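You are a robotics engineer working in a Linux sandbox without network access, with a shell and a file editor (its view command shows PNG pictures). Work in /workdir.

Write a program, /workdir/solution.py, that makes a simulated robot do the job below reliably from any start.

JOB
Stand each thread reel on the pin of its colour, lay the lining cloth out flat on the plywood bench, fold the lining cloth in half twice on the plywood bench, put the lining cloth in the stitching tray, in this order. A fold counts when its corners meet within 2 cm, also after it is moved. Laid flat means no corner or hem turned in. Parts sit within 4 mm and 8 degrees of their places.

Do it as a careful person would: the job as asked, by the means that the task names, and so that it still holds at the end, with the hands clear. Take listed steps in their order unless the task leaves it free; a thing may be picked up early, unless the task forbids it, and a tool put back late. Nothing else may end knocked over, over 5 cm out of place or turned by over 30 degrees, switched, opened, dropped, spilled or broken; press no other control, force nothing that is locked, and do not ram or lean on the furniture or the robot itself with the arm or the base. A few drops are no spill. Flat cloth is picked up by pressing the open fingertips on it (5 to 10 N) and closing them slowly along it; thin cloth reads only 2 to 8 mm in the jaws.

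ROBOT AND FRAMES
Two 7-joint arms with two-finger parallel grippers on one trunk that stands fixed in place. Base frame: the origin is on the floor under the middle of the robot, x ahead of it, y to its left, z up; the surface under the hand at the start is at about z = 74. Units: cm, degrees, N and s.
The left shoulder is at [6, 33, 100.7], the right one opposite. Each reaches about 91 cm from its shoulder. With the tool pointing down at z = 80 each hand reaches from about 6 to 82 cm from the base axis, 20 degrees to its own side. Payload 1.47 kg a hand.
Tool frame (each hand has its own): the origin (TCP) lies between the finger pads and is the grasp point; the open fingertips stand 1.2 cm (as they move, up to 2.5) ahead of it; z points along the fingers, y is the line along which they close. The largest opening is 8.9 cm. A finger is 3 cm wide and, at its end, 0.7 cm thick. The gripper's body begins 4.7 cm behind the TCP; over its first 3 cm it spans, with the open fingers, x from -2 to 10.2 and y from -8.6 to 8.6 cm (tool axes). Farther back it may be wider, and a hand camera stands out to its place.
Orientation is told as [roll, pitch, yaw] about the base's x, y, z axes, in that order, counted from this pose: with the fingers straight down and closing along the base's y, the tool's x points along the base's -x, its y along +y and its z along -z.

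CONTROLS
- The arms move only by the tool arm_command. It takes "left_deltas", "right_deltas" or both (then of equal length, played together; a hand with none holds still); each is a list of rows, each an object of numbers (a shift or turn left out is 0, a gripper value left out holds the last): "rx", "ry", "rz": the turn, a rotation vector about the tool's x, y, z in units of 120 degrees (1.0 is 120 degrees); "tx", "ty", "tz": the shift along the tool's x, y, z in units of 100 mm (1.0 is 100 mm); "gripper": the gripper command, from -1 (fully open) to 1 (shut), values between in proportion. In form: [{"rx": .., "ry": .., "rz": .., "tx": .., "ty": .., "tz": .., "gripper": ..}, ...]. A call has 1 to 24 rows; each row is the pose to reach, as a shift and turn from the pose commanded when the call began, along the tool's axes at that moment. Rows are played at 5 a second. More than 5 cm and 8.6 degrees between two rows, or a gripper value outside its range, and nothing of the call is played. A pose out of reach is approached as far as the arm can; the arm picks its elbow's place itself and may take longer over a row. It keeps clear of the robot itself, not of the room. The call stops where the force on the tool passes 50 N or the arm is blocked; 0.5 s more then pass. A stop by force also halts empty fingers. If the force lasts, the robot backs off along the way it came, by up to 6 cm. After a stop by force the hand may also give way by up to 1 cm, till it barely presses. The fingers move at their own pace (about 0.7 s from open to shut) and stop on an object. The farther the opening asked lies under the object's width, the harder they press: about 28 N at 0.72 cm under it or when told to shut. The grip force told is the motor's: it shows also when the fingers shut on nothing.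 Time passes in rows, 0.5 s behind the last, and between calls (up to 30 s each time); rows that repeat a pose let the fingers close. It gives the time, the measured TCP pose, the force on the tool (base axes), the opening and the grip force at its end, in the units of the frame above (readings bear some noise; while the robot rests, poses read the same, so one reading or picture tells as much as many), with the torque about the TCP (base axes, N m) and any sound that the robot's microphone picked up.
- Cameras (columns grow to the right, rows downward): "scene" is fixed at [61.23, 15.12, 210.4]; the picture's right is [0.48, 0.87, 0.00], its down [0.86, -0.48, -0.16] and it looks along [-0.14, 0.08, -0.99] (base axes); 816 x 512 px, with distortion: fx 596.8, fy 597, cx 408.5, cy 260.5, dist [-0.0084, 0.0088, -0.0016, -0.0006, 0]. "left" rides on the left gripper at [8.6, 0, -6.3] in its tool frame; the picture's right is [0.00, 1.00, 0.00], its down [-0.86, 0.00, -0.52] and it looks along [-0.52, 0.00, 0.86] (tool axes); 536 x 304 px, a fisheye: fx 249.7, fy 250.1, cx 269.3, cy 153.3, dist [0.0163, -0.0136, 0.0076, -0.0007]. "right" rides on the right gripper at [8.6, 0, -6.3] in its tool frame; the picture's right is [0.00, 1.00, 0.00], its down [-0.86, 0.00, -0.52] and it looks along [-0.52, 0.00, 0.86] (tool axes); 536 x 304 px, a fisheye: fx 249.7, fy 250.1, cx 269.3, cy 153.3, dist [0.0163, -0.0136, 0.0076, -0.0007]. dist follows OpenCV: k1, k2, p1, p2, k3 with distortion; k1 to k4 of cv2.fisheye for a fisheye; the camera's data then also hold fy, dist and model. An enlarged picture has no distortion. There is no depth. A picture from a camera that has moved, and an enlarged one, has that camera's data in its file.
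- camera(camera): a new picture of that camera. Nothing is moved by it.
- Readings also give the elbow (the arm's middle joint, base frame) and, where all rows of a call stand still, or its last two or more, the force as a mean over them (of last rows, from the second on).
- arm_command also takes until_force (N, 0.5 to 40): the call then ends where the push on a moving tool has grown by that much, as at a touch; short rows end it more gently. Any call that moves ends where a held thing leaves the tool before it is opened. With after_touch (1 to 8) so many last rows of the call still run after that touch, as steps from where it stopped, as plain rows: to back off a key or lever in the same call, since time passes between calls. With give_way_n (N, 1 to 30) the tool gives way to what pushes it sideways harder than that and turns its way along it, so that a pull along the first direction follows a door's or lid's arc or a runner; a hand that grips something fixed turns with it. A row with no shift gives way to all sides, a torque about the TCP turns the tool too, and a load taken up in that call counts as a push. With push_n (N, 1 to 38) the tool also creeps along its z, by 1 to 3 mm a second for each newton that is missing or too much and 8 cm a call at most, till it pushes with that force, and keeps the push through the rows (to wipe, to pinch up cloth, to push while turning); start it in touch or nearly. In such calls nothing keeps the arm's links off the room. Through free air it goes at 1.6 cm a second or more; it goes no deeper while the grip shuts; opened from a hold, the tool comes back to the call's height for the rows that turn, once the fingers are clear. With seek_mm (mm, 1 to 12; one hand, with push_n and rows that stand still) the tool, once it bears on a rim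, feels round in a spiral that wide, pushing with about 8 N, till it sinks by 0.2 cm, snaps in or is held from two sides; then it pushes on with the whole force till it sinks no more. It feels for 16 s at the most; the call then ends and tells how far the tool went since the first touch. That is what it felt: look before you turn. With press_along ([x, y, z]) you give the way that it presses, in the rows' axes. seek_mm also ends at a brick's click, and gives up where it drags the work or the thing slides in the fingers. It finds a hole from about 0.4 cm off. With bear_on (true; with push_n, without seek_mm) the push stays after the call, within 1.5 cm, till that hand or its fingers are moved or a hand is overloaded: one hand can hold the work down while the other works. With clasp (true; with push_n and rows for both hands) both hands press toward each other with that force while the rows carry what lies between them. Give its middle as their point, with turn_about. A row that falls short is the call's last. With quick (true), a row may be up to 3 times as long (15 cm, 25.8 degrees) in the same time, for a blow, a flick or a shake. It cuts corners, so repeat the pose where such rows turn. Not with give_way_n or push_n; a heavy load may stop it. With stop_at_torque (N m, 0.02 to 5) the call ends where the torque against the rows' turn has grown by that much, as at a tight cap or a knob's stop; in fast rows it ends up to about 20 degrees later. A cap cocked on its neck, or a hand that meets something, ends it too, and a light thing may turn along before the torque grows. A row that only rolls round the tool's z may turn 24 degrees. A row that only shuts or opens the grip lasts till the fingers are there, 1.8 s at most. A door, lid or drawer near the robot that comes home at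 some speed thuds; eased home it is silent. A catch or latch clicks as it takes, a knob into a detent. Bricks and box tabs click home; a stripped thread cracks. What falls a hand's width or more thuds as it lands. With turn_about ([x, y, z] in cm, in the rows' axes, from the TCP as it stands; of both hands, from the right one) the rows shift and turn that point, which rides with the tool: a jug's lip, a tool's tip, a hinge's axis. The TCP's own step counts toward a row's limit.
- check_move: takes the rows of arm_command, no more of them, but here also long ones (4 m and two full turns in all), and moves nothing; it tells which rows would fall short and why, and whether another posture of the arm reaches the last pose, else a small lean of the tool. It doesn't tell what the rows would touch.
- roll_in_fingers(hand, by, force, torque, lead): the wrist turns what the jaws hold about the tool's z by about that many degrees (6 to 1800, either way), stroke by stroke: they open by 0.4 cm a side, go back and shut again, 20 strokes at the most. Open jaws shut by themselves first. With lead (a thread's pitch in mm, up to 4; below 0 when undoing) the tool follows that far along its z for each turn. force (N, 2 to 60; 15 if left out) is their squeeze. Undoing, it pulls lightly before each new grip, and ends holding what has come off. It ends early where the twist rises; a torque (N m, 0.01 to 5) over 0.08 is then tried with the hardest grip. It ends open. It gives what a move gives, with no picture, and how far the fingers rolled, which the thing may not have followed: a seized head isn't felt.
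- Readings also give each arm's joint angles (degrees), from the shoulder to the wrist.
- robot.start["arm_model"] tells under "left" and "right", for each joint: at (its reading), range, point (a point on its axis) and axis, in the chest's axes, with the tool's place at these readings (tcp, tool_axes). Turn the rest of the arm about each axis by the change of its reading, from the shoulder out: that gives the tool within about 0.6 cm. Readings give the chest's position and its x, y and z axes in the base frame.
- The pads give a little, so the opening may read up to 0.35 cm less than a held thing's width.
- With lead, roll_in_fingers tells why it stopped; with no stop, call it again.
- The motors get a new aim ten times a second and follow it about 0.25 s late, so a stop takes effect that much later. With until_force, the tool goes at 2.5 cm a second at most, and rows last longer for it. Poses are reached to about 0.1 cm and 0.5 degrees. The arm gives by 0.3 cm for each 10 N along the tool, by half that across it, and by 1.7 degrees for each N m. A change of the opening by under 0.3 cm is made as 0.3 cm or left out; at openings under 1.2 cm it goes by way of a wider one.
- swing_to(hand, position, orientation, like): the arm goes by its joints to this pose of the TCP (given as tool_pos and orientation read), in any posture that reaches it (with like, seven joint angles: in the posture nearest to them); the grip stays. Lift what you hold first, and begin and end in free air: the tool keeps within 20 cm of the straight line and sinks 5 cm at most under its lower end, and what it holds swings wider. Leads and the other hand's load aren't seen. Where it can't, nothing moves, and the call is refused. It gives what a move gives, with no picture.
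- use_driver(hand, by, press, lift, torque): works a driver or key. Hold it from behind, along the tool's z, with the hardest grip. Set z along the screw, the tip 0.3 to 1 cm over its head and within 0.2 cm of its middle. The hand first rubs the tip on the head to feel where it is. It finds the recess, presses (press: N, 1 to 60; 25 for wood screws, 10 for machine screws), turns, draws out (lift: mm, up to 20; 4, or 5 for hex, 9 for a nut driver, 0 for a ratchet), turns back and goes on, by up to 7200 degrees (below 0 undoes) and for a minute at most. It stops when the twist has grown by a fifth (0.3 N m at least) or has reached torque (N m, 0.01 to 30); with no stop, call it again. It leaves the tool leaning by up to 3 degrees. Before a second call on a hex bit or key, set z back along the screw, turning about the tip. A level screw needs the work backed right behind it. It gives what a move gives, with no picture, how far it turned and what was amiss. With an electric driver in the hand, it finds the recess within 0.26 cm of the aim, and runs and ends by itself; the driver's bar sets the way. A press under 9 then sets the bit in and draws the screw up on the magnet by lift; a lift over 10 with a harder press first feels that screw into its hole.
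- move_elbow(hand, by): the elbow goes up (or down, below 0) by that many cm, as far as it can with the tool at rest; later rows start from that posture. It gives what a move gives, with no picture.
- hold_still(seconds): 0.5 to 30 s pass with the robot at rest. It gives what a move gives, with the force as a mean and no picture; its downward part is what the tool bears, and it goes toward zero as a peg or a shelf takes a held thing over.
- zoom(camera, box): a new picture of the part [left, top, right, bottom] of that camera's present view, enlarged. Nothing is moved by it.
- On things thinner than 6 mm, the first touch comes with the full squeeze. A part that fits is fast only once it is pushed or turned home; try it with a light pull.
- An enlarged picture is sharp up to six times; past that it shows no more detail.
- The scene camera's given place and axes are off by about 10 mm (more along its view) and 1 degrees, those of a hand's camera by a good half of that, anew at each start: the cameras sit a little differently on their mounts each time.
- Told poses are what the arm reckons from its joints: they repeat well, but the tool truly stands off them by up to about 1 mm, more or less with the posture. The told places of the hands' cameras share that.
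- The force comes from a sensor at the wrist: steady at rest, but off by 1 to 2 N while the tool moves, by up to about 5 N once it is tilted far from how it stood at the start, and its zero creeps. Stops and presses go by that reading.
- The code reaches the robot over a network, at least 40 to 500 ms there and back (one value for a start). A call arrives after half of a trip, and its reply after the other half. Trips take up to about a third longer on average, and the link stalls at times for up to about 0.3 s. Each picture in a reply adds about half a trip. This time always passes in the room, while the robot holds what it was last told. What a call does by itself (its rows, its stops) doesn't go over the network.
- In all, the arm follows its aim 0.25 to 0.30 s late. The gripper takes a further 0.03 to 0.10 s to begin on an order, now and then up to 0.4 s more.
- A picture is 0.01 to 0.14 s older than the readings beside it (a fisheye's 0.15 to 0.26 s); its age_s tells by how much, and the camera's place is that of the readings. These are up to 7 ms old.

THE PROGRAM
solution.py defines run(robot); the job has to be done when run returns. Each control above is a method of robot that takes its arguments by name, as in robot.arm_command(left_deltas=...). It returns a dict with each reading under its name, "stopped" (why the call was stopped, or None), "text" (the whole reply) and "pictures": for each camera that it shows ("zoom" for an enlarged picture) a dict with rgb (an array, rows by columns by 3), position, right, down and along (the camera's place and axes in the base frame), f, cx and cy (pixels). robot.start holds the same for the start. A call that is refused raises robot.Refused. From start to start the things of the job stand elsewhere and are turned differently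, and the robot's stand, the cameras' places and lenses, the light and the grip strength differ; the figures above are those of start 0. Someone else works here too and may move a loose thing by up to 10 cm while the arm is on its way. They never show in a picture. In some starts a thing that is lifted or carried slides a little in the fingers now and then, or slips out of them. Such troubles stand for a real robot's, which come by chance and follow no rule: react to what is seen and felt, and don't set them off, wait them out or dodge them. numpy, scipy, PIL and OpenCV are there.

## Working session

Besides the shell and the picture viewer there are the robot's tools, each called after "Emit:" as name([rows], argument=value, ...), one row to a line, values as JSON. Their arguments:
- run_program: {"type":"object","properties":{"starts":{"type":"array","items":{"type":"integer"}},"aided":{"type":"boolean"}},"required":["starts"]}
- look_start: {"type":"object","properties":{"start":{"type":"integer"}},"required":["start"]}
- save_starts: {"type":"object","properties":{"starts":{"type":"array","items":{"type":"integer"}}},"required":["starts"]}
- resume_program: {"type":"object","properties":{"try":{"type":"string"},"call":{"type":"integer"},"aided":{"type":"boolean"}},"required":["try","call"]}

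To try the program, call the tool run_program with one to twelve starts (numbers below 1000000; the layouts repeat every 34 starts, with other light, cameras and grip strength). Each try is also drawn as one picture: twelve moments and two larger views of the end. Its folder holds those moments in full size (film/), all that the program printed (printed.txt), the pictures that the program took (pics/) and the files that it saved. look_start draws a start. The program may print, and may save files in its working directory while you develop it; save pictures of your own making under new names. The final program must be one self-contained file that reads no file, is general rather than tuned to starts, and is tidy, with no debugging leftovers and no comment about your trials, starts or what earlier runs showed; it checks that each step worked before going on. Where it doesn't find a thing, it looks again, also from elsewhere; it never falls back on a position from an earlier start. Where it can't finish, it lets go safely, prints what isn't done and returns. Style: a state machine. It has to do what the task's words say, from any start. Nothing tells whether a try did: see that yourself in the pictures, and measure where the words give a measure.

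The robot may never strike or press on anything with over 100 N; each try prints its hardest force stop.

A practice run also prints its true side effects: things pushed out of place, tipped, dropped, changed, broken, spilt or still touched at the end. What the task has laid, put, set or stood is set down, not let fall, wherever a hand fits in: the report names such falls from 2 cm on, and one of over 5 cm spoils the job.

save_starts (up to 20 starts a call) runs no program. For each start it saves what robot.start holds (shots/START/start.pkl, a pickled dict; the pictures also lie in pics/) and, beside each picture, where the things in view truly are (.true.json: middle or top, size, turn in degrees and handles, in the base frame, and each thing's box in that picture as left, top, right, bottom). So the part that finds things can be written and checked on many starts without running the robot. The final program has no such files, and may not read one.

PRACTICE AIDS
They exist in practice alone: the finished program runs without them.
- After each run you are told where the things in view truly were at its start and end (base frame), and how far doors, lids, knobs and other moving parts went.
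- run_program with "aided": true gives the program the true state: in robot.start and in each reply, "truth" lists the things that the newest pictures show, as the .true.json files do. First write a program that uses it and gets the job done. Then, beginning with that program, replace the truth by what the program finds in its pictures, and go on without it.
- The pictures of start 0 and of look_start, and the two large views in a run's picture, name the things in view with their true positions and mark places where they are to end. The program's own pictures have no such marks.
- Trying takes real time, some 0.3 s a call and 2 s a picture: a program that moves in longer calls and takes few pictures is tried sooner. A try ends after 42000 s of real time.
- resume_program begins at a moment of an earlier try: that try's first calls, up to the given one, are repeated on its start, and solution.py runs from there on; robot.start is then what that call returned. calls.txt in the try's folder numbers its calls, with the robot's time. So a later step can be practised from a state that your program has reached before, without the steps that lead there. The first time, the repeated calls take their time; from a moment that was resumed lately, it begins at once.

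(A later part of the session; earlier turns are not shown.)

```bash
cd /workdir && wc -l src/*.py && cat src/c_body.py
```

```text
    72 src/a_head.py
   224 src/b_arm.py
   285 src/c_body.py
   143 src/d_view.py
   232 src/e_find.py
   126 src/e_outline.py
   258 src/f_world.py
   384 src/g_reels.py
   747 src/h_cloth.py
    59 src/z_main.py
  2530 total


# ---------------------------------------------------------------- motion

SWIVELS = (0.0, -25.0, 25.0)


class Setback(Exception):
    """A step has not gone as planned; the state machine looks again and decides anew."""


class NoWay(Setback):
    """An arm can't get where it should; it has touched nothing."""


def block(centre, half=(0.0, 0.0), top=300.0, bottom=0.0, yaw=0.0, rounding=0.0):
    """An upright obstacle: a box in the plan, grown by rounding."""
    return [centre[0], centre[1], *half, *way(yaw), rounding, bottom, top]


def gaps(points, blocks):
    """The distance of each point from the nearest block; below zero inside."""
    nearest = np.full(points.shape[:-1], np.inf)
    for x, y, half_x, half_y, c, s, rounding, bottom, top in blocks:
        dx, dy = points[..., 0] - x, points[..., 1] - y
        a, b = np.abs(c * dx + s * dy) - half_x, np.abs(c * dy - s * dx) - half_y
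        side = np.hypot(np.maximum(a, 0), np.maximum(b, 0)) + np.minimum(np.maximum(a, b), 0) - rounding
        over = np.maximum(points[..., 2] - top, bottom - points[..., 2])
        gap = np.hypot(np.maximum(side, 0), np.maximum(over, 0)) + np.minimum(np.maximum(side, over), 0)
        nearest = np.minimum(nearest, gap)
    return nearest


def apart(balls, other_balls):
    """The room to spare between the balls of the two arms, for each pair of postures."""
    (middles, radii), (others, other_radii) = balls, other_balls
    squares = (np.square(middles).sum(2)[:, :, None] + np.square(others).sum(2)[:, None]
               - 2 * middles @ others.transpose(0, 2, 1))
    return (np.sqrt(np.maximum(squares, 0)) - radii[:, None] - other_radii).min((1, 2)) - 2.0


def between(keys, counts):
    """The poses along key poses, so many to each leg."""
    return [a.blend(b, k / n) for a, b, n in zip(keys, keys[1:], counts) for k in range(1, n + 1)]


def steps_needed(a, b, shift, turn):
    turned = abs(b.heading - a.heading) + length(np.subtract(b.lean, a.lean))
    return max(1, math.ceil(max(length(b.pos - a.pos) / shift, turned / turn)))


def leg_counts(options):
    """How many poses each leg needs to be checked at, whichever of the options is taken."""
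    return np.max([[steps_needed(a, b, 4.0, 12.0) for a, b in zip(keys, keys[1:])]
                   for _, keys, *_ in options], 0).astype(int)


@dataclass
class Route:
    """Key poses for a hand, the postures along them, and the least room to spare in cm."""
    hand: str
    keys: list
    postures: np.ndarray
    room: float
    cost: float
    note: object = None

    @property
    def price(self):
        return self.cost + 40 * max(0.0, 1.0 - self.room)


def total_price(routes):
    return sum(route.price for route in routes)


class Body:
    """The two arms: their readings, and moves that keep clear of the blocks around them."""

    MARGINS = np.repeat([2.0, 0.7, 0.1], [len(ARM_BALLS), len(HAND_BALLS), 2 * len(FINGER_BALLS)])

    def __init__(self, robot):
        self.robot = robot
        self.readings = dict(robot.start)
        self.arm = {h: Arm(h, robot.start["chest position"]) for h in HANDS}

    def call(self, control, **arguments):
        reply = getattr(self.robot, control)(**arguments)
        self.readings.update(reply)
        return reply

    @staticmethod
    def check(reply):
        if reply["stopped"]:
            raise Setback(reply["stopped"])

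    def opening(self, hand):
        return self.readings[hand + "_width"]

    def force(self, hand):
        return np.array(self.readings[hand + "_ft_force"])

    def joints(self, hand):
        return np.array(self.readings[hand + "_joint angles"], float)

    def pose(self, hand):
        """The measured pose; its heading is unwound as the wrist joint is."""
        turn = Rotation.from_euler("xyz", self.readings[hand + "_orientation"], degrees=True)
        pose = Pose.from_axes(self.readings[hand + "_tool_pos"], turn.as_matrix() * [-1.0, 1.0, -1.0])
        return self.arm[hand].unwound(pose, self.joints(hand)[6])

    # Planning.

    def room(self, hand, postures, opening, blocks, other=None):
        """For each posture, the room to spare among blocks and beside the other arm's postures."""
        middles, radii = self.arm[hand].balls(postures.reshape(-1, 7), opening)
        spare = gaps(middles, blocks) - radii - self.MARGINS
        solid = len(ARM_BALLS) + len(HAND_BALLS)
        above = middles[:, :solid, 2] - BENCH_Z - (radii + self.MARGINS)[:solid]
        hand_and_upper_arm = ((middles[:, len(ARM_BALLS):], radii[len(ARM_BALLS):]), (middles[:, :UPPER_ARM], radii[:UPPER_ARM]))
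        room = np.min([spare.min(1), above.min(1), apart(*hand_and_upper_arm) + 1.0], 0)
        if other is not None:
            room = np.minimum(room, apart((middles, radii), self.arm[OTHER[hand]].balls(other.reshape(-1, 7), opening)))
        return room.reshape(postures.shape[:-1])

    def routes(self, hand, options, opening, blocks, other=None, counts=None, onward=False):
        """The routes for those options that a hand can follow, from any posture or onward from its
        present one. An option is a cost, a list of key poses and perhaps a note."""
        arm = self.arm[hand]
        if onward:
            swivels, first = np.zeros(len(options)), np.tile(self.joints(hand), (len(options), 1))
        else:
            swivels = np.repeat(SWIVELS, len(options))
            first, reached = arm.solve([option[1][0] for option in options] * len(SWIVELS), swivels)
            options = list(itertools.compress(options * len(SWIVELS), reached))
            swivels, first = swivels[reached], first[reached]
        if not options:
            return []
        counts = leg_counts(options) if counts is None else counts
        postures, kept = arm.follow(first, [between(option[1], counts) for option in options])
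        if not kept.any():
            return []
        rooms = self.room(hand, postures[kept], opening, blocks, other).min(1)
        return [Route(hand, options[k][1], postures[k], room, options[k][0] + abs(swivels[k]) / 10, *options[k][2:])
                for k, room in zip(np.flatnonzero(kept), rooms)]

    def clear_route(self, hand, options, opening, blocks, **how):
        """The cheapest route with room to spare, or None."""
        options = sorted(options, key=lambda option: option[0])
        for first in range(0, len(options), 40):
            routes = [r for r in self.routes(hand, options[first:first + 40], opening, blocks, **how) if r.room > 0]
            if routes:
                return min(routes, key=lambda route: route.price)
        return None

    def best_route(self, hand, options, opening, blocks):
        """The same beside the other arm as it stands; there has to be one."""
        route = self.clear_route(hand, options, opening, blocks, other=self.joints(OTHER[hand]))
        if route is None:
            raise NoWay(f"no clear route for the {hand} hand")
        return route

    def routes_together(self, options, opening, blocks, **how):
        """The cheapest routes that hands can follow in step, given options for each; none if there are none."""
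        counts = leg_counts(itertools.chain(*options.values()))
        choices = []
        for hand in sorted(options, reverse=True):
            choices.append([route for route in self.routes(hand, options[hand], opening, blocks, counts=counts, **how)
                            if route.room > 0])
            if not choices[-1]:
                return []
        balls = {id(route): self.arm[route.hand].balls(route.postures, opening) for route in itertools.chain(*choices)}
        for routes in sorted(itertools.product(*choices), key=total_price)[:400]:
            first = routes[0]
            if all(apart(balls[id(first)], balls[id(route)]).min() > 0 for route in routes[1:]):
                return list(routes)
        return []

    def swing_room(self, hand, starts, ends, blocks):
        """The room to spare along swings between postures."""
        shares = np.linspace(0.0, 1.0, 17)[:, None]
        postures = starts[:, None] * (1 - shares) + ends[:, None] * shares
        return self.room(hand, postures, self.opening(hand), blocks, self.joints(OTHER[hand]))

    # Moving.

    def swing(self, hand, posture, splits=3):
        """Goes to a posture by the joints, in parts if the tool would stray far from a straight line."""
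        arm = self.arm[hand]
        postures = np.linspace(self.joints(hand), posture, 9)
        pos, axes = arm.tool(*arm.links(postures))
        strays = length(pos - np.linspace(pos[0], pos[-1], 9)).max() > 19 or pos[:, 2].min() < pos[::8, 2].min() - 4
        if not (strays and splits):
            orientation = Rotation.from_matrix(axes[-1] * [-1.0, 1.0, -1.0]).as_euler("xyz", degrees=True)
            try:
                return self.check(self.call("swing_to", hand=hand, position=pos[-1].tolist(),
                                            orientation=orientation.tolist(), like=posture.tolist()))
            except self.robot.Refused as refusal:
                if not splits:
                    raise NoWay(str(refusal)) from refusal
        self.swing(hand, postures[4], splits - 1)
        return self.swing(hand, posture, splits - 1)

    def travel(self, route, blocks):
        """Swings a hand to the beginning of a route, by way of another posture if need be."""
        hand, arm = route.hand, self.arm[route.hand]
        start, end = self.joints(hand)[None], route.postures[:1]
        direct = self.swing_room(hand, start, end, blocks)[0]
        needed = min(direct[0] - 0.5, direct[-1] - 0.5, 0.0)
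        if direct.min() < needed:
            here, there = self.pose(hand), route.keys[0]
            poses = [here.blend(there, t).shifted([ahead, aside, up]) for aside in (0.0, -12.0)
                     for ahead in (0.0, 10.0, -12.0) for up in (4.0, 10.0, -5.0, 18.0) for t in (0.5, 0.0, 1.0)]
            stops, reached = arm.solve(poses * len(SWIVELS), np.repeat(SWIVELS, len(poses)))
            followed, kept = arm.follow(start.repeat(len(poses), 0), [between([here, pose], [8]) for pose in poses])
            halfway = (start + end) / 2 + list(itertools.product(*[(0.0, -28.0, 28.0) if k in (0, 1, 3) else (0.0,) for k in range(7)]))
            stops = np.vstack([stops, followed[:, -1], halfway])
            reached = np.concatenate([reached, kept, ((halfway > JOINT_LOW) & (halfway < JOINT_HIGH)).all(1)])
            room = np.minimum(self.swing_room(hand, start, stops, blocks), self.swing_room(hand, stops, end, blocks))
            room = np.where(reached, np.minimum(room.min(1), needed), -np.inf)
            if max(room.max(), direct.min()) < needed - 1.0:
                raise NoWay(f"no clear way for the {hand} arm")
            if room.max() > direct.min():
                self.swing(hand, stops[room.argmax()])
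        self.swing(hand, end[0])

    def raise_elbow(self, hand):
        """Brings an elbow that has drifted aside back up; the tool stays where it is."""
        if abs(self.joints(hand)[2]) > 25.0:
            with suppress(self.robot.Refused):
                self.call("move_elbow", hand=hand, by=12.0)

    def withdraw(self, hand, height, blocks):
        """Takes a hand up to a height, by the way that leaves most room."""
        here = self.pose(hand)
        ends = [here.at_height(max(height, here.pos[2])).shifted(by) for by in [(0.0, 0.0), *5.0 * spokes(8)]]
        starts = np.tile(self.joints(hand), (len(ends), 1))
        postures, kept = self.arm[hand].follow(starts, [between([here, end], [6]) for end in ends])
        room = self.room(hand, postures, self.opening(hand), blocks, self.joints(OTHER[hand]))
        self.attempt({hand: ends[np.argmax(np.minimum(room, 0.0).mean(1) + kept)]}, speed=12.0)

    def play(self, tracks, aims=None, **options):
        """Plays lists of (pose, opening), a list for each hand, and returns the last reply. Hands
        that press on something go on from the aims that they were last given."""
        count = len(next(iter(tracks.values())))
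        aims = aims or {h: self.pose(h) for h in tracks}
        for first in range(0, count, 24):
            rows = {h + "_deltas": self.rows(t[first - 1][0] if first else aims[h], t[first:first + 24])
                    for h, t in tracks.items()}
            reply = self.call("arm_command", **rows, **options)
            if reply["stopped"]:
                break
        return reply

    @staticmethod
    def rows(now, track):
        back = now.axes.T
        rows = []
        for pose, opening in track:
            shift = back @ (pose.pos - now.pos) / 10.0
            turn = Rotation.from_matrix(back @ pose.axes).as_rotvec(degrees=True) / 120.0
            row = dict(zip(("tx", "ty", "tz", "rx", "ry", "rz"), map(float, (*shift, *turn))))
            if opening is not None:
                row["gripper"] = float(np.clip(1.0 - 2.0 * opening / MAX_OPENING, -1.0, 1.0))
            rows.append(row)
        return rows

    def attempt(self, *legs, speed=22.0, **options):
        """Goes through legs and returns the last reply. A leg maps hands to poses and may hold
        "speed" (cm/s), "open" (hands to openings) and "wait" (seconds at its end)."""
        hands = [h for h in HANDS if any(h in leg or h in leg.get("open", {}) for leg in legs)]
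        last = {h: self.pose(h) for h in hands}
        tracks = {h: [] for h in hands}
        for leg in legs:
            goal = {h: leg.get(h, last[h]) for h in hands}
            count = max(steps_needed(last[h], goal[h], leg.get("speed", speed) / 5.0, 7.5) for h in hands)
            for h in hands:
                poses = between([last[h], goal[h]], [count]) + [goal[h]] * round(5 * leg.get("wait", 0))
                tracks[h] += [(pose, leg.get("open", {}).get(h)) for pose in poses]
            last = goal
        return self.play(tracks, **options)

    def move(self, *legs, **options):
        """The same for a move that must not be stopped."""
        self.check(self.attempt(*legs, **options))
```

```bash
cd /workdir && sed -n 1,520p src/h_cloth.py
```

```text
# ---------------------------------------------------------------- states: the cloth

PINCH_OPENING, CORNER_INSET, FINGER_THICKNESS = 5.5, 2.0, 0.7
SCOOP_DEPTH, SCOOP_CANT, SCOOP_INSET, OVERHANG = 4.2, 20.0, 2.4, 2.0
ARM_GIVE = 0.04  # cm for each newton
TOUCH = 15.0  # N, ends a move that meets something unforeseen
TWO_LAYERS = 0.33  # the least opening of fingers that hold a ridge of two layers
FOUR_LAYERS = (0.27, 0.8)  # the opening of fingers that hold four layers by their faces
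CLOTH_AREA = CLOTH_SIDES[0] * CLOTH_SIDES[1]
CORNER_PATS = ((3.6, 3.6), (1.3, 4.2), (4.2, 1.3), (2.4, 2.4), (1.3, 1.3))  # from its two hems
END_PATS = list(itertools.product((0.0, 2.7, 5.4, 8.0), (4.0, 2.7, 1.4)))  # along the end and inward
# Ways to carry the folded cloth, in ranks: flip, tilt and outward lean. Its layers shift least if it isn't flipped.
CARRIES = (((0, 45, 0), (0, 30, 0), (0, 30, 20)), ((0, 15, 0), (0, 15, 20), (0, 15, 40)), ((180, 30, 0), (180, 30, 20), (180, 15, 20), (180, 15, 40)))
GRIP_PATS = list(itertools.product((4.4, 1.8), (5.2, 3.9, 2.6, 1.3)))
P = dict(drags=(4.0, 5.0), stagger=0.5, depth=4.0, height=2.5, slack=0.8, gates=(0.9, 1.3, 1.3, 2.0),
         odepth=4.4, oforce=20.0, ostep=0.17, oshort=0.5, slant=0.25, pressed=1.4, ease=0.4)


@dataclass(frozen=True)
class Pinch:
    """Both fingers pressed on the cloth, to meet at a spot. They move evenly, or one is the anchor
    on the spot, higher by a step, while the other sweeps toward it."""
    spot: np.ndarray
    sweep: np.ndarray
    opening: float
    force: float = 10.0
    anchored: bool = False
    step: float = 0.0
    most_tilt: float = 42.0

    def pose(self, turn, opening, z):
        cant = math.degrees(math.asin(self.step / (max(opening, 2.0) + 2 * FINGER_THICKNESS)))
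        return turn.leaning(cant * self.sweep).touching(at(self.spot - self.anchored * opening / 2 * self.sweep, z), opening)

    def closing(self, turn, z):
        """The poses and openings by which the fingers shut at a height and ease off."""
        openings = (self.opening, *np.linspace(self.opening, 0.5, round(3.0 + 1.4 * self.opening)))
        steps = [(opening, z) for opening in openings] + [(0.0, BENCH_Z + 0.2)] * 4
        return [(self.pose(turn, *step), step[0]) for step in steps]


@dataclass(frozen=True)
class Scoop(Pinch):
    """The pinch for a side that overhangs the bench. The anchor holds it down; the other finger
    begins below it and turns it up, so that the pads take all its layers by their faces.
    brink: how near it can come before it meets the bench. aside: from the side's middle. span: the size behind it."""
    brink: float = 0.0
    aside: np.ndarray = None
    span: float = 0.0

    @property
    def hang(self):
        """How far down the cloth reaches when it hangs from here."""
        return np.hypot(self.span - SCOOP_DEPTH + 1.0, 2 * length(self.aside) + SCOOP_INSET)

    def hanging(self, arm, turn, point, swing, flip, tilt, stops):
        """Poses along the diagonal of the cloth as it would lie, held at a point, swung round and perhaps flipped.
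        At each stop (run, height, share) the tool is tilted and turned, so that it hangs by this diagonal."""
        aside, inward = Frame(np.zeros(2), swing).place([self.aside, self.sweep * way(flip)[0]])
        diagonal = unit((self.span / 2 - 2.5) * inward - aside)
        turns = [turn.leaning(share * tilt * unit(aside)).turned(share * tilt * np.sign(across(inward) @ diagonal), turn.pos) for *_, share in stops]
        return [arm.reaching(at(point + run * diagonal, BENCH_Z + z), turn.heading, turn.lean) for (run, z, _), turn in zip(stops, turns)]

    def pose(self, turn, opening, z, cant=SCOOP_CANT):
        pose = turn.leaning(cant * self.sweep)
        x, y, ahead = pose.axes.T
        anchor = at(self.spot, BENCH_Z + 1.5 * abs(x[2])) + (z - BENCH_Z) * ahead / ahead[2]
        return pose.to(anchor - opening / 2 * y * np.sign(y[:2] @ self.sweep) - tip_ahead(opening) * ahead)

    def closing(self, turn, z):
        touch = np.clip((self.brink + 0.4) / math.cos(math.radians(SCOOP_CANT)), 2.2, self.opening)
        marks = [(self.opening, z, SCOOP_CANT), (touch, z, SCOOP_CANT), (touch, z, 0.0), (P["pressed"], z, 0.0)]
        steps = [(self.pose(turn, *step), step[0]) for a, b in zip(marks, marks[1:]) for step in np.linspace(a, b, 5)]
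        eased = self.pose(turn, P["pressed"], BENCH_Z + P["ease"], 0.0)
        return steps + [(eased, opening) for opening in (P["pressed"], 2.2, 2.2, 1.6, 1.0, 0.4, 0.0, 0.0, 0.0)]


def side_of(corners, k):
    """The middle of a side of a figure, and the way inward from it."""
    return side_middles(corners)[k], across(unit(corners[(k + 1) % 4] - corners[k]))


def near_side(corners):
    """The same for the side that faces the robot, and the figure's size across it."""
    middles = side_middles(corners)
    k = int(np.argmin(middles[:, 0]))
    return *side_of(corners, k), length(middles[k - 2] - middles[k])


def side_middles(corners):
    return (corners + np.roll(corners, -1, 0)) / 2


def rectangle(low, high):
    return np.array([low, (high[0], low[1]), high, (low[0], high[1])], float)


def filling(low, high):
    """Points all over a rectangle."""
    return np.stack(np.meshgrid(*np.linspace(low, high, 15).T), -1).reshape(-1, 2)


def trail(hang, first, last):
    """Runs and heights by which a hanging cloth is begun to be laid down: it is dragged when its
    hem first touches, so that this trails, and again at last."""
    touch = hang + first + last
    return [(touch + 1.5, hang + 1.5), (touch - 1.5, hang - 1.5), (touch - 1.5 - first, hang - 3.5)]


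def drape(hang, edge):
    """The same for a cloth that is let down beyond the bench's edge and drawn up over it."""
    return [(edge + 2.5, hang + 2.0), (edge + 2.5, hang - 5.5), (edge - 0.45 * hang, 0.58 * hang)]


def distinct(frames, costs, count):
    """The numbers of the cheapest frames that differ from each other."""
    best = []
    for k in np.argsort(costs)[:600]:
        if len(best) < count and all(length(frames[k].centre - frames[b].centre) + abs(frames[k].yaw - frames[b].yaw) / 4 > 3.2 for b in best):
            best.append(k)
    return best


def legs(routes, first, last=None):
    """The key poses of routes, as legs for all their hands."""
    return [{route.hand: route.keys[k] for route in routes} for k in range(len(routes[0].keys))[first:last]]


def endings(turn, goal, ahead, ways):
    """Yields the costs and poses of ways to set a held hem down at a goal. At best the tool leans,
    and its rear finger then strokes the hem down, which might else fall backward."""
    for lean, stroke in ways:
        last = turn.leaning(-lean * ahead)
        opened = last.touching(goal + at(0.02 * lean * ahead, 0.0), 3.0)
        away = opened.shifted(at(stroke * ahead, 0.2))
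        yield 120.0 - 2 * lean - 10 * stroke, [last.touching(goal + at(-2.3 * ahead, 2.8)), last.touching(goal), opened, away, away.raised(5.0)]


def sliding(shift):
    """The way on from a pinch for open fingers that slide along the bench."""
    def onward(hand, pinch, turn):
        end = pinch.pose(turn, pinch.opening, BENCH_Z).shifted(shift)
        yield 0.0, [end, end.at_height(TRAVEL_Z)]

    return onward


def patting(pats):
    """The same for fingers that touch down at several spots."""
    def onward(hand, _, turn):
        poses = [pat.pose(turn, 0.0, BENCH_Z) for pat in pats]
        yield 0.0, [*poses, poses[-1].at_height(TRAVEL_Z)]

    return onward


def cheapest(plans):
    return min(filter(None, plans), key=total_price, default=[])


class ClothStates:
    """The states that lay the cloth out, fold it and put it in the tray."""

    def begin_cloth(self):
        self.place.heap = []
        self.fallback = self.recover_cloth
        return self.look_at_cloth

    def look_at_cloth(self):
        """Tells from the cloth's outline how far the job has come, and so what is next."""
        self.cloth = self.place.cloth_outline()
        if self.overhangs():
            return self.draw_back
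        turned_back = self.folds == 2 and self.cloth.turned_back()
        if self.touch_up and self.misfit(self.folds) < 2.0:
            state, self.touch_up = self.touch_up, None
            return state
        stored = self.folds == 2 and self.place.in_tray(self.cloth.rim)
        folds = min(range(self.folds + 1), key=self.misfit)
        on_bench = folds or self.place.bare(self.cloth.rim).min() > -1.0 - self.tries["stuck"]
        if turned_back or not on_bench or self.misfit(folds) > P["gates"][folds + stored]:
            return self.lift_cloth
        self.folds, self.cloth_steps, self.lifted_area = folds, folds + 1 + stored, 0.0
        return (self.fold_once, self.fold_again, self.push_to_edge, None)[folds + stored]

    def overhangs(self):
        """Whether the cloth lies spread, with a hem at the bench's front edge."""
        at_edge = (self.cloth.rim[:, 0] < self.place.corner[0] + 1.5).sum() * self.cloth.STEP
        self.tries["draws"] = self.tries["draws"] + 1 if at_edge > 8.0 and self.cloth.area > 0.7 * CLOTH_AREA else 0
        return 0 < self.tries["draws"] < 3

    def misfit(self, folds):
        """How far the outline is from that of a cloth that lies flat or is neatly folded so often."""
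        shapes = [np.tile(np.divide(CLOTH_SIDES, parts), 2) for parts in itertools.product((1, 2), (1, 2)) if np.prod(parts) == 2 ** folds]
        off = min(np.abs(np.roll(self.cloth.sides, k) - shape).max() for shape in shapes for k in (0, 1))
        return max(off, self.cloth.unevenness)

    # Taking hold of it and letting go.

    def cloth_routes(self, options, opening=PINCH_OPENING, **how):
        if not all(options.values()):
            return []
        if len(options) == 1:
            how["other"] = self.place.parking(OTHER[next(iter(options))]).postures
        return self.body.routes_together(options, opening, self.place.blocks(), **how)

    def pinch_options(self, hand, pinches, outboard, onward):
        """The ways to take one of some pinches and go on, best with the camera outboard; onward
        yields costs and further poses for the hand, a pinch and a turn of the tool."""
        grips = []
        tilts = [tilt for tilt in (0, 7, -7, 16, -16, 28, -28, 42, -42) if abs(tilt) <= pinches[0].most_tilt]
        for (rank, pinch), side, tilt in itertools.product(enumerate(pinches), (90, -90), tilts):
            heading = bearing(pinch.sweep) + side
            turn = self.body.arm[hand].unwound(Pose.tilted(at(pinch.spot, BENCH_Z), heading, tilt))
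            grip = pinch.pose(turn, pinch.opening, BENCH_Z)
            grips.append((abs(tilt) + 40 * rank + 10 * (way(heading) @ outboard < 0), [grip.at_height(TRAVEL_Z), grip], (pinch, turn)))
        clear = [route.keys for route in self.body.routes(hand, grips, pinches[0].opening, self.place.blocks()) if route.room > 0]
        grips = sorted((grip for grip in grips if any(grip[1] is keys for keys in clear)), key=lambda grip: grip[0])
        return [(cost + more, keys + poses, note) for cost, keys, note in grips[:9] for more, poses in onward(hand, *note)]

    def either_hand(self, pinch, onward, opening=None):
        """The best route for one hand to take a pinch and go on, perhaps with another opening."""
        return cheapest(self.cloth_routes({hand: self.pinch_options(hand, [pinch], way(0.0), onward)}, opening or pinch.opening) for hand in HANDS)

    def press(self, grips, openings, ground=BENCH_Z):
        """Puts the fingers down on the cloth. grips: for each hand a pinch and the turn of the
        tool. Returns the poses last aimed at, and the height to which each hand has to go for its force."""
        body = self.body

        def poses(heights):
            return {hand: pinch.pose(turn, openings[hand], heights[hand]) for hand, (pinch, turn) in grips.items()}

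        if any(body.pose(hand).tips[2] > ground + 3.0 for hand in grips):
            body.move({**poses(dict.fromkeys(grips, ground + 1.8)), "open": openings}, until_force=TOUCH)
        free, heights = {hand: body.force(hand)[2] for hand in grips}, dict.fromkeys(grips, ground - 0.1)
        body.move(poses(heights), speed=4.0)
        for again in (True, False):
            aims, pushes = poses(heights), {hand: body.force(hand)[2] - free[hand] for hand in grips}
            heights = {hand: heights[hand] - ARM_GIVE * max(pinch.force - pushes[hand], -10.0) for hand, (pinch, _) in grips.items()}
            if not again or all(pushes[hand] > pinch.force / 2 for hand, (pinch, _) in grips.items()):
                return aims, heights
            body.check(body.play({hand: [(pose, None)] for hand, pose in poses(heights).items()}, aims))

    def pinch(self, grips):
        """Presses the open fingers on the cloth, shuts them along the bench and eases off."""
        aims, heights = self.press(grips, {hand: pinch.opening for hand, (pinch, _) in grips.items()})
        self.holding = {**self.holding, **grips}
        reply = self.body.play({hand: pinch.closing(turn, heights[hand]) for hand, (pinch, turn) in grips.items()}, aims)
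        if reply["stopped"]:
            self.body.move({hand: self.body.pose(hand).raised(0.4) for hand in grips}, {"open": dict.fromkeys(grips, 0.0), "wait": 0.8})
        self.note_holds()

    def note_holds(self):
        self.holding = {hand: grip for hand, grip in self.holding.items() if self.body.opening(hand) > 0.05}

    def approach(self, routes):
        """Goes to the beginning of routes and on down toward the cloth."""
        for hand in set(HANDS) - {route.hand for route in routes}:
            self.place.park(hand)
        for route in sorted(routes, key=lambda route: -route.keys[0].pos[0]):
            self.place.go(route)
        self.body.move({**{route.hand: route.keys[1].raised(7.0) for route in routes},
                        "open": {route.hand: route.note[0].opening for route in routes}})

    def take(self, routes):
        """Pinches the cloth at the beginning of routes. Returns whether all hands hold it."""
        self.approach(routes)
        self.pinch({route.hand: route.note for route in routes})
        return len(self.holding) == len(routes)

    def spread(self, grips):
        """Presses the shut fingers down and opens them along the bench, which draws flat what they held."""
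        aims, heights = self.press(grips, dict.fromkeys(grips, 0.0))
        tracks = {}
        for hand, (pinch, turn) in grips.items():
            z = heights[hand]
            steps = [(opening, z) for opening in (0.0, *np.linspace(1.3, pinch.opening, 9))]
            steps += [(pinch.opening, height) for height in (z, z + 1.0, *np.linspace(z + 4.0, TRAVEL_Z - 2.0, 4))]
            tracks[hand] = [(pinch.pose(turn, opening, height), opening) for opening, height in steps]
        self.holding = {}
        self.body.check(self.body.play(tracks, aims))

    def release(self, opening, down, opened, *onward):
        """Opens the fingers slowly on their way from one pose to the next, and takes them onward."""
< truncated lines 287-294 >
...te.hand: route.note for route in routes}, {route.hand: route.note[0].opening for route in routes})
        count = 2 + max(steps_needed(*route.keys[1:3], 1.2, 7.0) for route in routes)
        tracks = {route.hand: [(pose.raised(heights[route.hand] - BENCH_Z), None) for pose in between([route.keys[k] for k in (1, 1, 2, 2)], (1, count, 2))]
                  for route in routes}
        self.body.check(self.body.play(tracks, aims))
        if self.body.attempt(*legs(routes, -1))["stopped"]:
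            self.body.move(*legs(routes, -1))

    def trailing(self, hand, goal, back, turn, runs, lean, opening):
        """The poses to lower a hanging cloth by runs and heights to a goal, so that it trails out behind, and to leave it."""
        *high, low, down = [at(goal + run * back, BENCH_Z + height) for run, height in runs]
        poses = [self.body.arm[hand].reaching(point, turn.heading, turn.lean) for point in high]
        turn = turn.leaning(lean * back)
        opened = turn.touching(down - at((opening / 2 - 0.75) * back, 0.0), opening)
        return poses + [turn.touching(low), turn.touching(down), opened, opened.raised(5.0), opened.at_height(TRAVEL_Z)]

    def trail_down(self, steps, speed):
        """Goes through the legs by which a hanging cloth is trailed out, till the fingers are down."""
        *hung, touch, drag, low, down = steps
        self.body.move(*hung, {"wait": 1.0}, speed=1.4 * speed)
        self.body.move(touch, drag, low, speed=speed)
        self.body.move(down, until_force=TOUCH)
        return unit(sum(low[hand].tips - down[hand].tips for hand in down)[:2])

    # Laying it out.

    def places_to_lay(self, width, aheads=(3.0, 5.5, 8.0, 11.0, 14.0), yaws=range(-20, 21, 4)):
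        """Frames for the cloth's near edge, some way ahead of the bench's, between tray and board; the best first."""
        place = self.place
        shape = filling((0.0, -width / 2), (CLOTH_SIDES[int(width < np.mean(CLOTH_SIDES))], width / 2))
        frames = [Frame(place.corner + [ahead, aside], yaw) for ahead in aheads for aside in np.arange(45.0, 95.0) for yaw in yaws]
        points = np.array([frame.place(shape) for frame in frames])
        free = place.bare(np.maximum(points, place.corner + [7.0 * (min(aheads) < 3.0), 0.0])).min(1)
        costs = (5 * np.maximum(3.0 - free, 0) - 0.3 * np.minimum(free, 7.0) + 0.3 * np.abs(points[..., 0].min(1) - 29.0)
                 + np.array([abs(frame.yaw) / 5 + abs(frame.centre[1]) / 10 for frame in frames]))
        return [frames[k] for k in distinct(frames, costs, 12)]

    def lift_routes(self, tips, top_layer, hang, backward):
        """Routes on which hands sweep up tips of the cloth, or pinch only their top layer, and hold it
        up between them over a place. Unless it may be backward, the hem that they hold ends facing the robot."""
        points = {hand: tip.point for hand, tip in tips.items()}
        middle = self.cloth.rim.mean(0)
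        chords = {hand: points.get(OTHER[hand], middle) - points[hand] for hand in tips}
        width = np.clip(length(chords["left"]) - 5.0, 17.0, 30.0) if len(tips) == 2 else 0.0
        options = {}
        for hand, tip in tips.items():
            toward = 1 if (tip.ways[0] - tip.ways[1]) @ chords[hand] > 0 else -1
            along = tip.ways[toward < 0]
            swing = wrap(-90 * SIDE[hand] - bearing(chords[hand])) + wrap(bearing(chords[hand]) - bearing(along))
            end = hang + [0.0, SIDE[hand] * width / 2]
            turned = width / 2 * unit(unit(-chords[hand]) + [0.0, SIDE[hand]])
            midway = (np.mean(list(points.values()), 0) + hang) / 2 + turned

            def onward(hand, pinch, turn, swing=swing * (width > 0), midway=midway, end=end):
                arm = self.body.arm[hand]
                for lean in (0.0, 25.0):
                    yield lean / 5, [turn.touching(at(pinch.spot, BENCH_Z + 9.0)),
                                     arm.reaching(at(midway, 102.0), turn.heading + swing / 2, lean * way(arm.outward(midway))),
                                     arm.reaching(at(end, 122.0), turn.heading + swing, lean * way(arm.outward(end)))]

            inward = toward * across(along)
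            if width and way(bearing(inward) + swing)[0] < 0 and not backward:
                return []
            sweeps = [(tip.point + (CORNER_INSET + skew / 40) * along + P["depth"] * inward, way(skew) @ [inward, along]) for skew in (0.0, 40.0)]
            pinches = [Pinch(spot + 0.5 * along, sweep, 5.0) if top_layer else Pinch(spot, sweep, P["depth"] + 1.5, anchored=True) for spot, sweep in sweeps]
            options[hand] = self.pinch_options(hand, pinches, -np.add(*tip.ways), onward)
        return self.cloth_routes(options)

    def lift_choices(self, spread, stuck):
        """Yields lists of ways to take the cloth, the best first: by two tips, or else by one. A cloth
        that is spread, or has not opened further, is best taken by another side than last time."""
        cloth, laid_away = self.cloth, self.trailed[0] < 0
        if spread:
            same = cloth.area < 0.9 * CLOTH_AREA and not stuck and not laid_away
            liking = (0.6 + stuck) * np.array([same, 1.0, 2.0 * (laid_away or stuck == 2)])
        else:
            liking = {1: (0.0, 0.5, 3.0), 2: (0.0, 3.0, 0.5)}.get(stuck, (0.0, 0.0, 0.0))

        def worth(pair):
            side = (pair[0].point + pair[1].point) / 2 - cloth.rim.mean(0)
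            return cloth.worth(*pair) * (1.0 + (length(side) > 4.0) * liking[np.digitize(unit(side) @ self.trailed, (-0.7, 0.7))])

        tips = [tip for tip in cloth.tips if tip.point[0] > self.place.corner[0] + 2.0] or cloth.tips
        pairs = sorted(((a, b) for a, b in itertools.combinations(tips, 2) if length(a.point - b.point) > 17), key=worth, reverse=True)
        for pair in pairs[:8] if spread or stuck < 4 else []:
            yield [dict(zip(HANDS, pair)), dict(zip(HANDS, pair[::-1]))]
        for tip in sorted(tips, key=lambda tip: -tip.quality):
            yield [{hand: tip} for hand in HANDS]

    def lift_cloth(self):
        """Takes the cloth by what look like the ends of an edge, holds it up and stretches it. If it
        may lie double, every other try takes only the top layer."""
        body, area = self.body, self.cloth.area
        self.tries["stuck"] = 1 if self.folds else 0 if area > 1.04 * self.lifted_area else self.tries["stuck"] + 1
        self.folds, self.cloth_steps, self.lifted_area = 0, 0, area
        self.tries["pinches"] = self.tries["pushes"] = 0
        spread, stuck = area > 0.8 * CLOTH_AREA, self.tries["stuck"] % 5
        hang = self.places_to_lay(CLOTH_SIDES[0])[0].place([24.0, 0.0])
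        routes = next(filter(None, (cheapest(self.lift_routes(tips, stuck % 2 and not spread, hang, backward) for tips in ways)
                                    for ways in self.lift_choices(spread, stuck) for backward in (False, True))), None)
        if not routes:
            raise Setback("no hand can take the lining cloth")
        if not self.take(routes):
            missed = {route.hand: route.note for route in routes if route.hand not in self.holding}
            body.move({hand: body.pose(hand).raised(4.0) for hand in missed})
            self.pinch({hand: (replace(pinch, spot=pinch.spot + 2.0 * unit(self.cloth.rim.mean(0) - pinch.spot)), turn)
                        for hand, (pinch, turn) in missed.items()})
        if len(self.holding) < (len(routes) if area > 0.33 * CLOTH_AREA else 1):
            raise Setback("the lining cloth is not in the fingers")
        body.move(*legs(routes, 2))
        for route in routes:
            body.raise_elbow(route.hand)
        if len(self.holding) == 2:
            spare = (np.hypot(*CLOTH_SIDES) - 6.0 - length(routes[0].keys[-1].tips - routes[1].keys[-1].tips)) / 2
            body.attempt({route.hand: route.keys[-1].shifted([0.0, SIDE[route.hand] * spare]) for route in routes}, until_force=2.5)
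        return self.lay_cloth

    def lay_options(self, frame, width, away, drags):
        """For each holding hand, the ways to trail the cloth out in a frame, away from the robot or
        toward it. Without drags it is draped over the bench's edge."""
        hem = width + 2 * CORNER_INSET
        span = CLOTH_SIDES[int(hem < np.mean(CLOTH_SIDES))]
        back, hang = frame.axes[0] * (-1 if away else 1), span - 2.3 + 4.0 * (hem < 32.0)
        options = {}
        for hand in self.holding:
            arm, here = self.body.arm[hand], self.body.pose(hand)
            goal = frame.place([span - 3.0 if away else 3.0, SIDE[hand] * width / 2])
            options[hand] = []
            runs = trail(hang, *drags) if drags else drape(hang, (self.place.corner[0] - goal[0]) / back[0])
            runs += [(4.0, P["height"] + 1.5), (0.0, P["height"])]
            for lean, aside in itertools.product((0, 14, -14, 28, -28, 42, -42, 56), (0, 20, -20)):
                turn = Pose(here.pos, here.heading + frame.yaw, tuple(lean * way(arm.outward(goal)) + aside * frame.axes[1]))
                options[hand].append((abs(lean) + abs(aside), [here, here, *self.trailing(hand, goal, back, turn, runs, 0.0, 6.0)]))
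        return options

    def lay_cloth(self):
        """Lowers the hanging cloth while drawing it along, so that the side that was up stays up. One
        of two hems hangs free over the bench's front edge, where it falls open. If no way is known,
        the arms follow the plainest as well as they can."""
        body = self.body
        self.note_holds()
        if not self.holding:
            return self.recover_cloth
        for hand in set(HANDS) - set(self.holding):
            self.place.park(hand)
        held = length(body.pose("left").tips - body.pose("right").tips) - P["slack"] if len(self.holding) == 2 else 0.0
        hem = np.clip(held + 2 * CORNER_INSET, *CLOTH_SIDES)
        backward = sum(way(bearing(pinch.sweep) + body.pose(hand).heading - turn.heading)[0] for hand, (pinch, turn) in self.holding.items()) < 0
        frames = self.places_to_lay(hem)
        widths = sorted({min(held, side + 1.0 - 2 * CORNER_INSET) for side in CLOTH_SIDES}, reverse=True)
        ways = [(frame, widths[0], backward, None if backward else (6.0, 3.0)) for ahead in ((4.0, 6.0) if backward else (-2.0, -1.0, 0.0))
                if held > 29.0 and (backward or self.lifted_area > 0.6 * CLOTH_AREA) for frame in self.places_to_lay(hem, [ahead], (-4, 0, 4))[:2]]
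        ways += [(frame, width, away, drags) for width in widths for away in (backward, not backward) for frame in frames[:6]
                 for drags in ((6.0, 3.0), (4.0, 0.0))]
        routes = next(filter(None, (self.cloth_routes(self.lay_options(*how), onward=True) for how in ways)), None)
        if not routes:
            plainest = self.lay_options(frames[0], widths[-1], False, (4.0, 0.0))
            routes = [Route(hand, options[0][1], None, 0.0, 0.0) for hand, options in plainest.items()]
        self.trailed = self.trail_down(legs(routes, 2, -3), 16.0)
        self.holding, self.touch_up = {}, self.pat_corners
        body.move({"open": {route.hand: 6.0 for route in routes}, "wait": 0.6})
        body.move(*legs(routes, -3))
        return self.look_at_cloth

    def draw_back(self):
        """Presses on the far corners and slides the cloth back onto the bench: a hem that has hung free trails out flat."""
        corners, sides = self.cloth.corners, self.cloth.sides
        k = int(np.argmax(side_middles(corners)[:, 0]))
        along = unit(corners[k - 3] - corners[k])
        outward = -across(along)
        span = CLOTH_SIDES[int(sides[k] < np.mean(CLOTH_SIDES))]
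        slide = (self.place.corner[0] + 4.0 - (corners[[k, k - 3]] - span * outward)[:, 0].min()) * unit(outward + way(0.0))

        spots = [corner + 4.5 * inward - 3.0 * outward for corner, inward in zip(corners[[k - 3, k]], (-along, along))]
        options = {hand: self.pinch_options(hand, [Pinch(spot, sweep, 0.0, 7.0) for sweep in (along, outward)], outward, sliding(slide))
                   for hand, spot in zip(HANDS, spots)}
        routes = self.cloth_routes(options) or cheapest(
            self.either_hand(Pinch(np.mean(spots, 0) - inset * outward, along, 8.0), sliding(slide)) for inset in (0.0, 5.0))
        if not routes:
            return self.lift_cloth
        self.slide(routes)
        return self.look_at_cloth

    def pat(self, spots, sweep, ground=BENCH_Z):
        """A pinch leaves creases that make a hem stand up; light pats with shut fingers take them out."""
        pats = [Pinch(spot, sweep, 0.0, 7.0, most_tilt=28.0) for spot in spots]
        for route in self.either_hand(pats[0], patting(pats)):
            hand, turn = route.hand, route.note[1]
            self.approach([route])
            aims, heights = self.press({hand: route.note}, {hand: 0.0}, ground)
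            high, low, near = ground + 0.1 * 2 ** self.folds + np.array([1.9, 0.5, 0.0])
            track = [(pat.pose(turn, 0.0, z), None) for pat in pats for z in (high, low, near, heights[hand], heights[hand], low, high)]
            self.body.check(self.body.play({hand: track[4:]}, aims))
            self.body.move(*legs([route], -1))

    def pat_corners(self):
        corners = self.cloth.corners
        for k in np.argsort(corners[:, 1]):
            ways = unit(corners[[k - 1, k - 3]] - corners[k])
            self.pat(corners[k] + np.dot(CORNER_PATS, ways), unit(ways.sum(0)))
        return self.look_at_cloth

    def pat_ends(self):
        """The same for the loose ends of the folded cloth, from their middle to the corners."""
        corners = self.cloth.corners
        end, inward = side_of(corners, int(np.argmin(side_middles(corners) @ self.toward_fold)))
        self.pat(end + np.dot(END_PATS, [across(inward) * np.sign(across(inward) @ self.trailed), inward]), inward)
        return self.look_at_cloth

    def pat_in_tray(self):
        """The same for the corners by which it was carried."""
        corners = self.cloth.corners
        k = int(np.argmin(length(corners - self.routes[1].keys[-5].tips[:2])))
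        ways = sorted(unit(corners[[k - 1, k - 3]] - corners[k]), key=lambda along: along @ self.trailed)
        self.pat(corners[k] + np.dot(GRIP_PATS, ways), ways[1], TRAY_FLOOR_Z)
        return self.look_at_cloth

    # Folding it.

    def middle_line(self, heading):
        """The ends of the cloth's middle line that runs some way, and half the size that it has when folded there."""
        middles, sides = side_middles(self.cloth.corners), self.cloth.sides
        k = int(np.argmin(middles @ heading))
        return middles[[k, k - 2]], np.array([length(middles[k] - middles[k - 2]) / 2, (sides[k] + sides[k - 2]) / 8])

    def places_for_fold(self, half, landing, yaws, cost):
        """The best frames for the folded cloth. A frame's x runs along the fold and its y toward the
```

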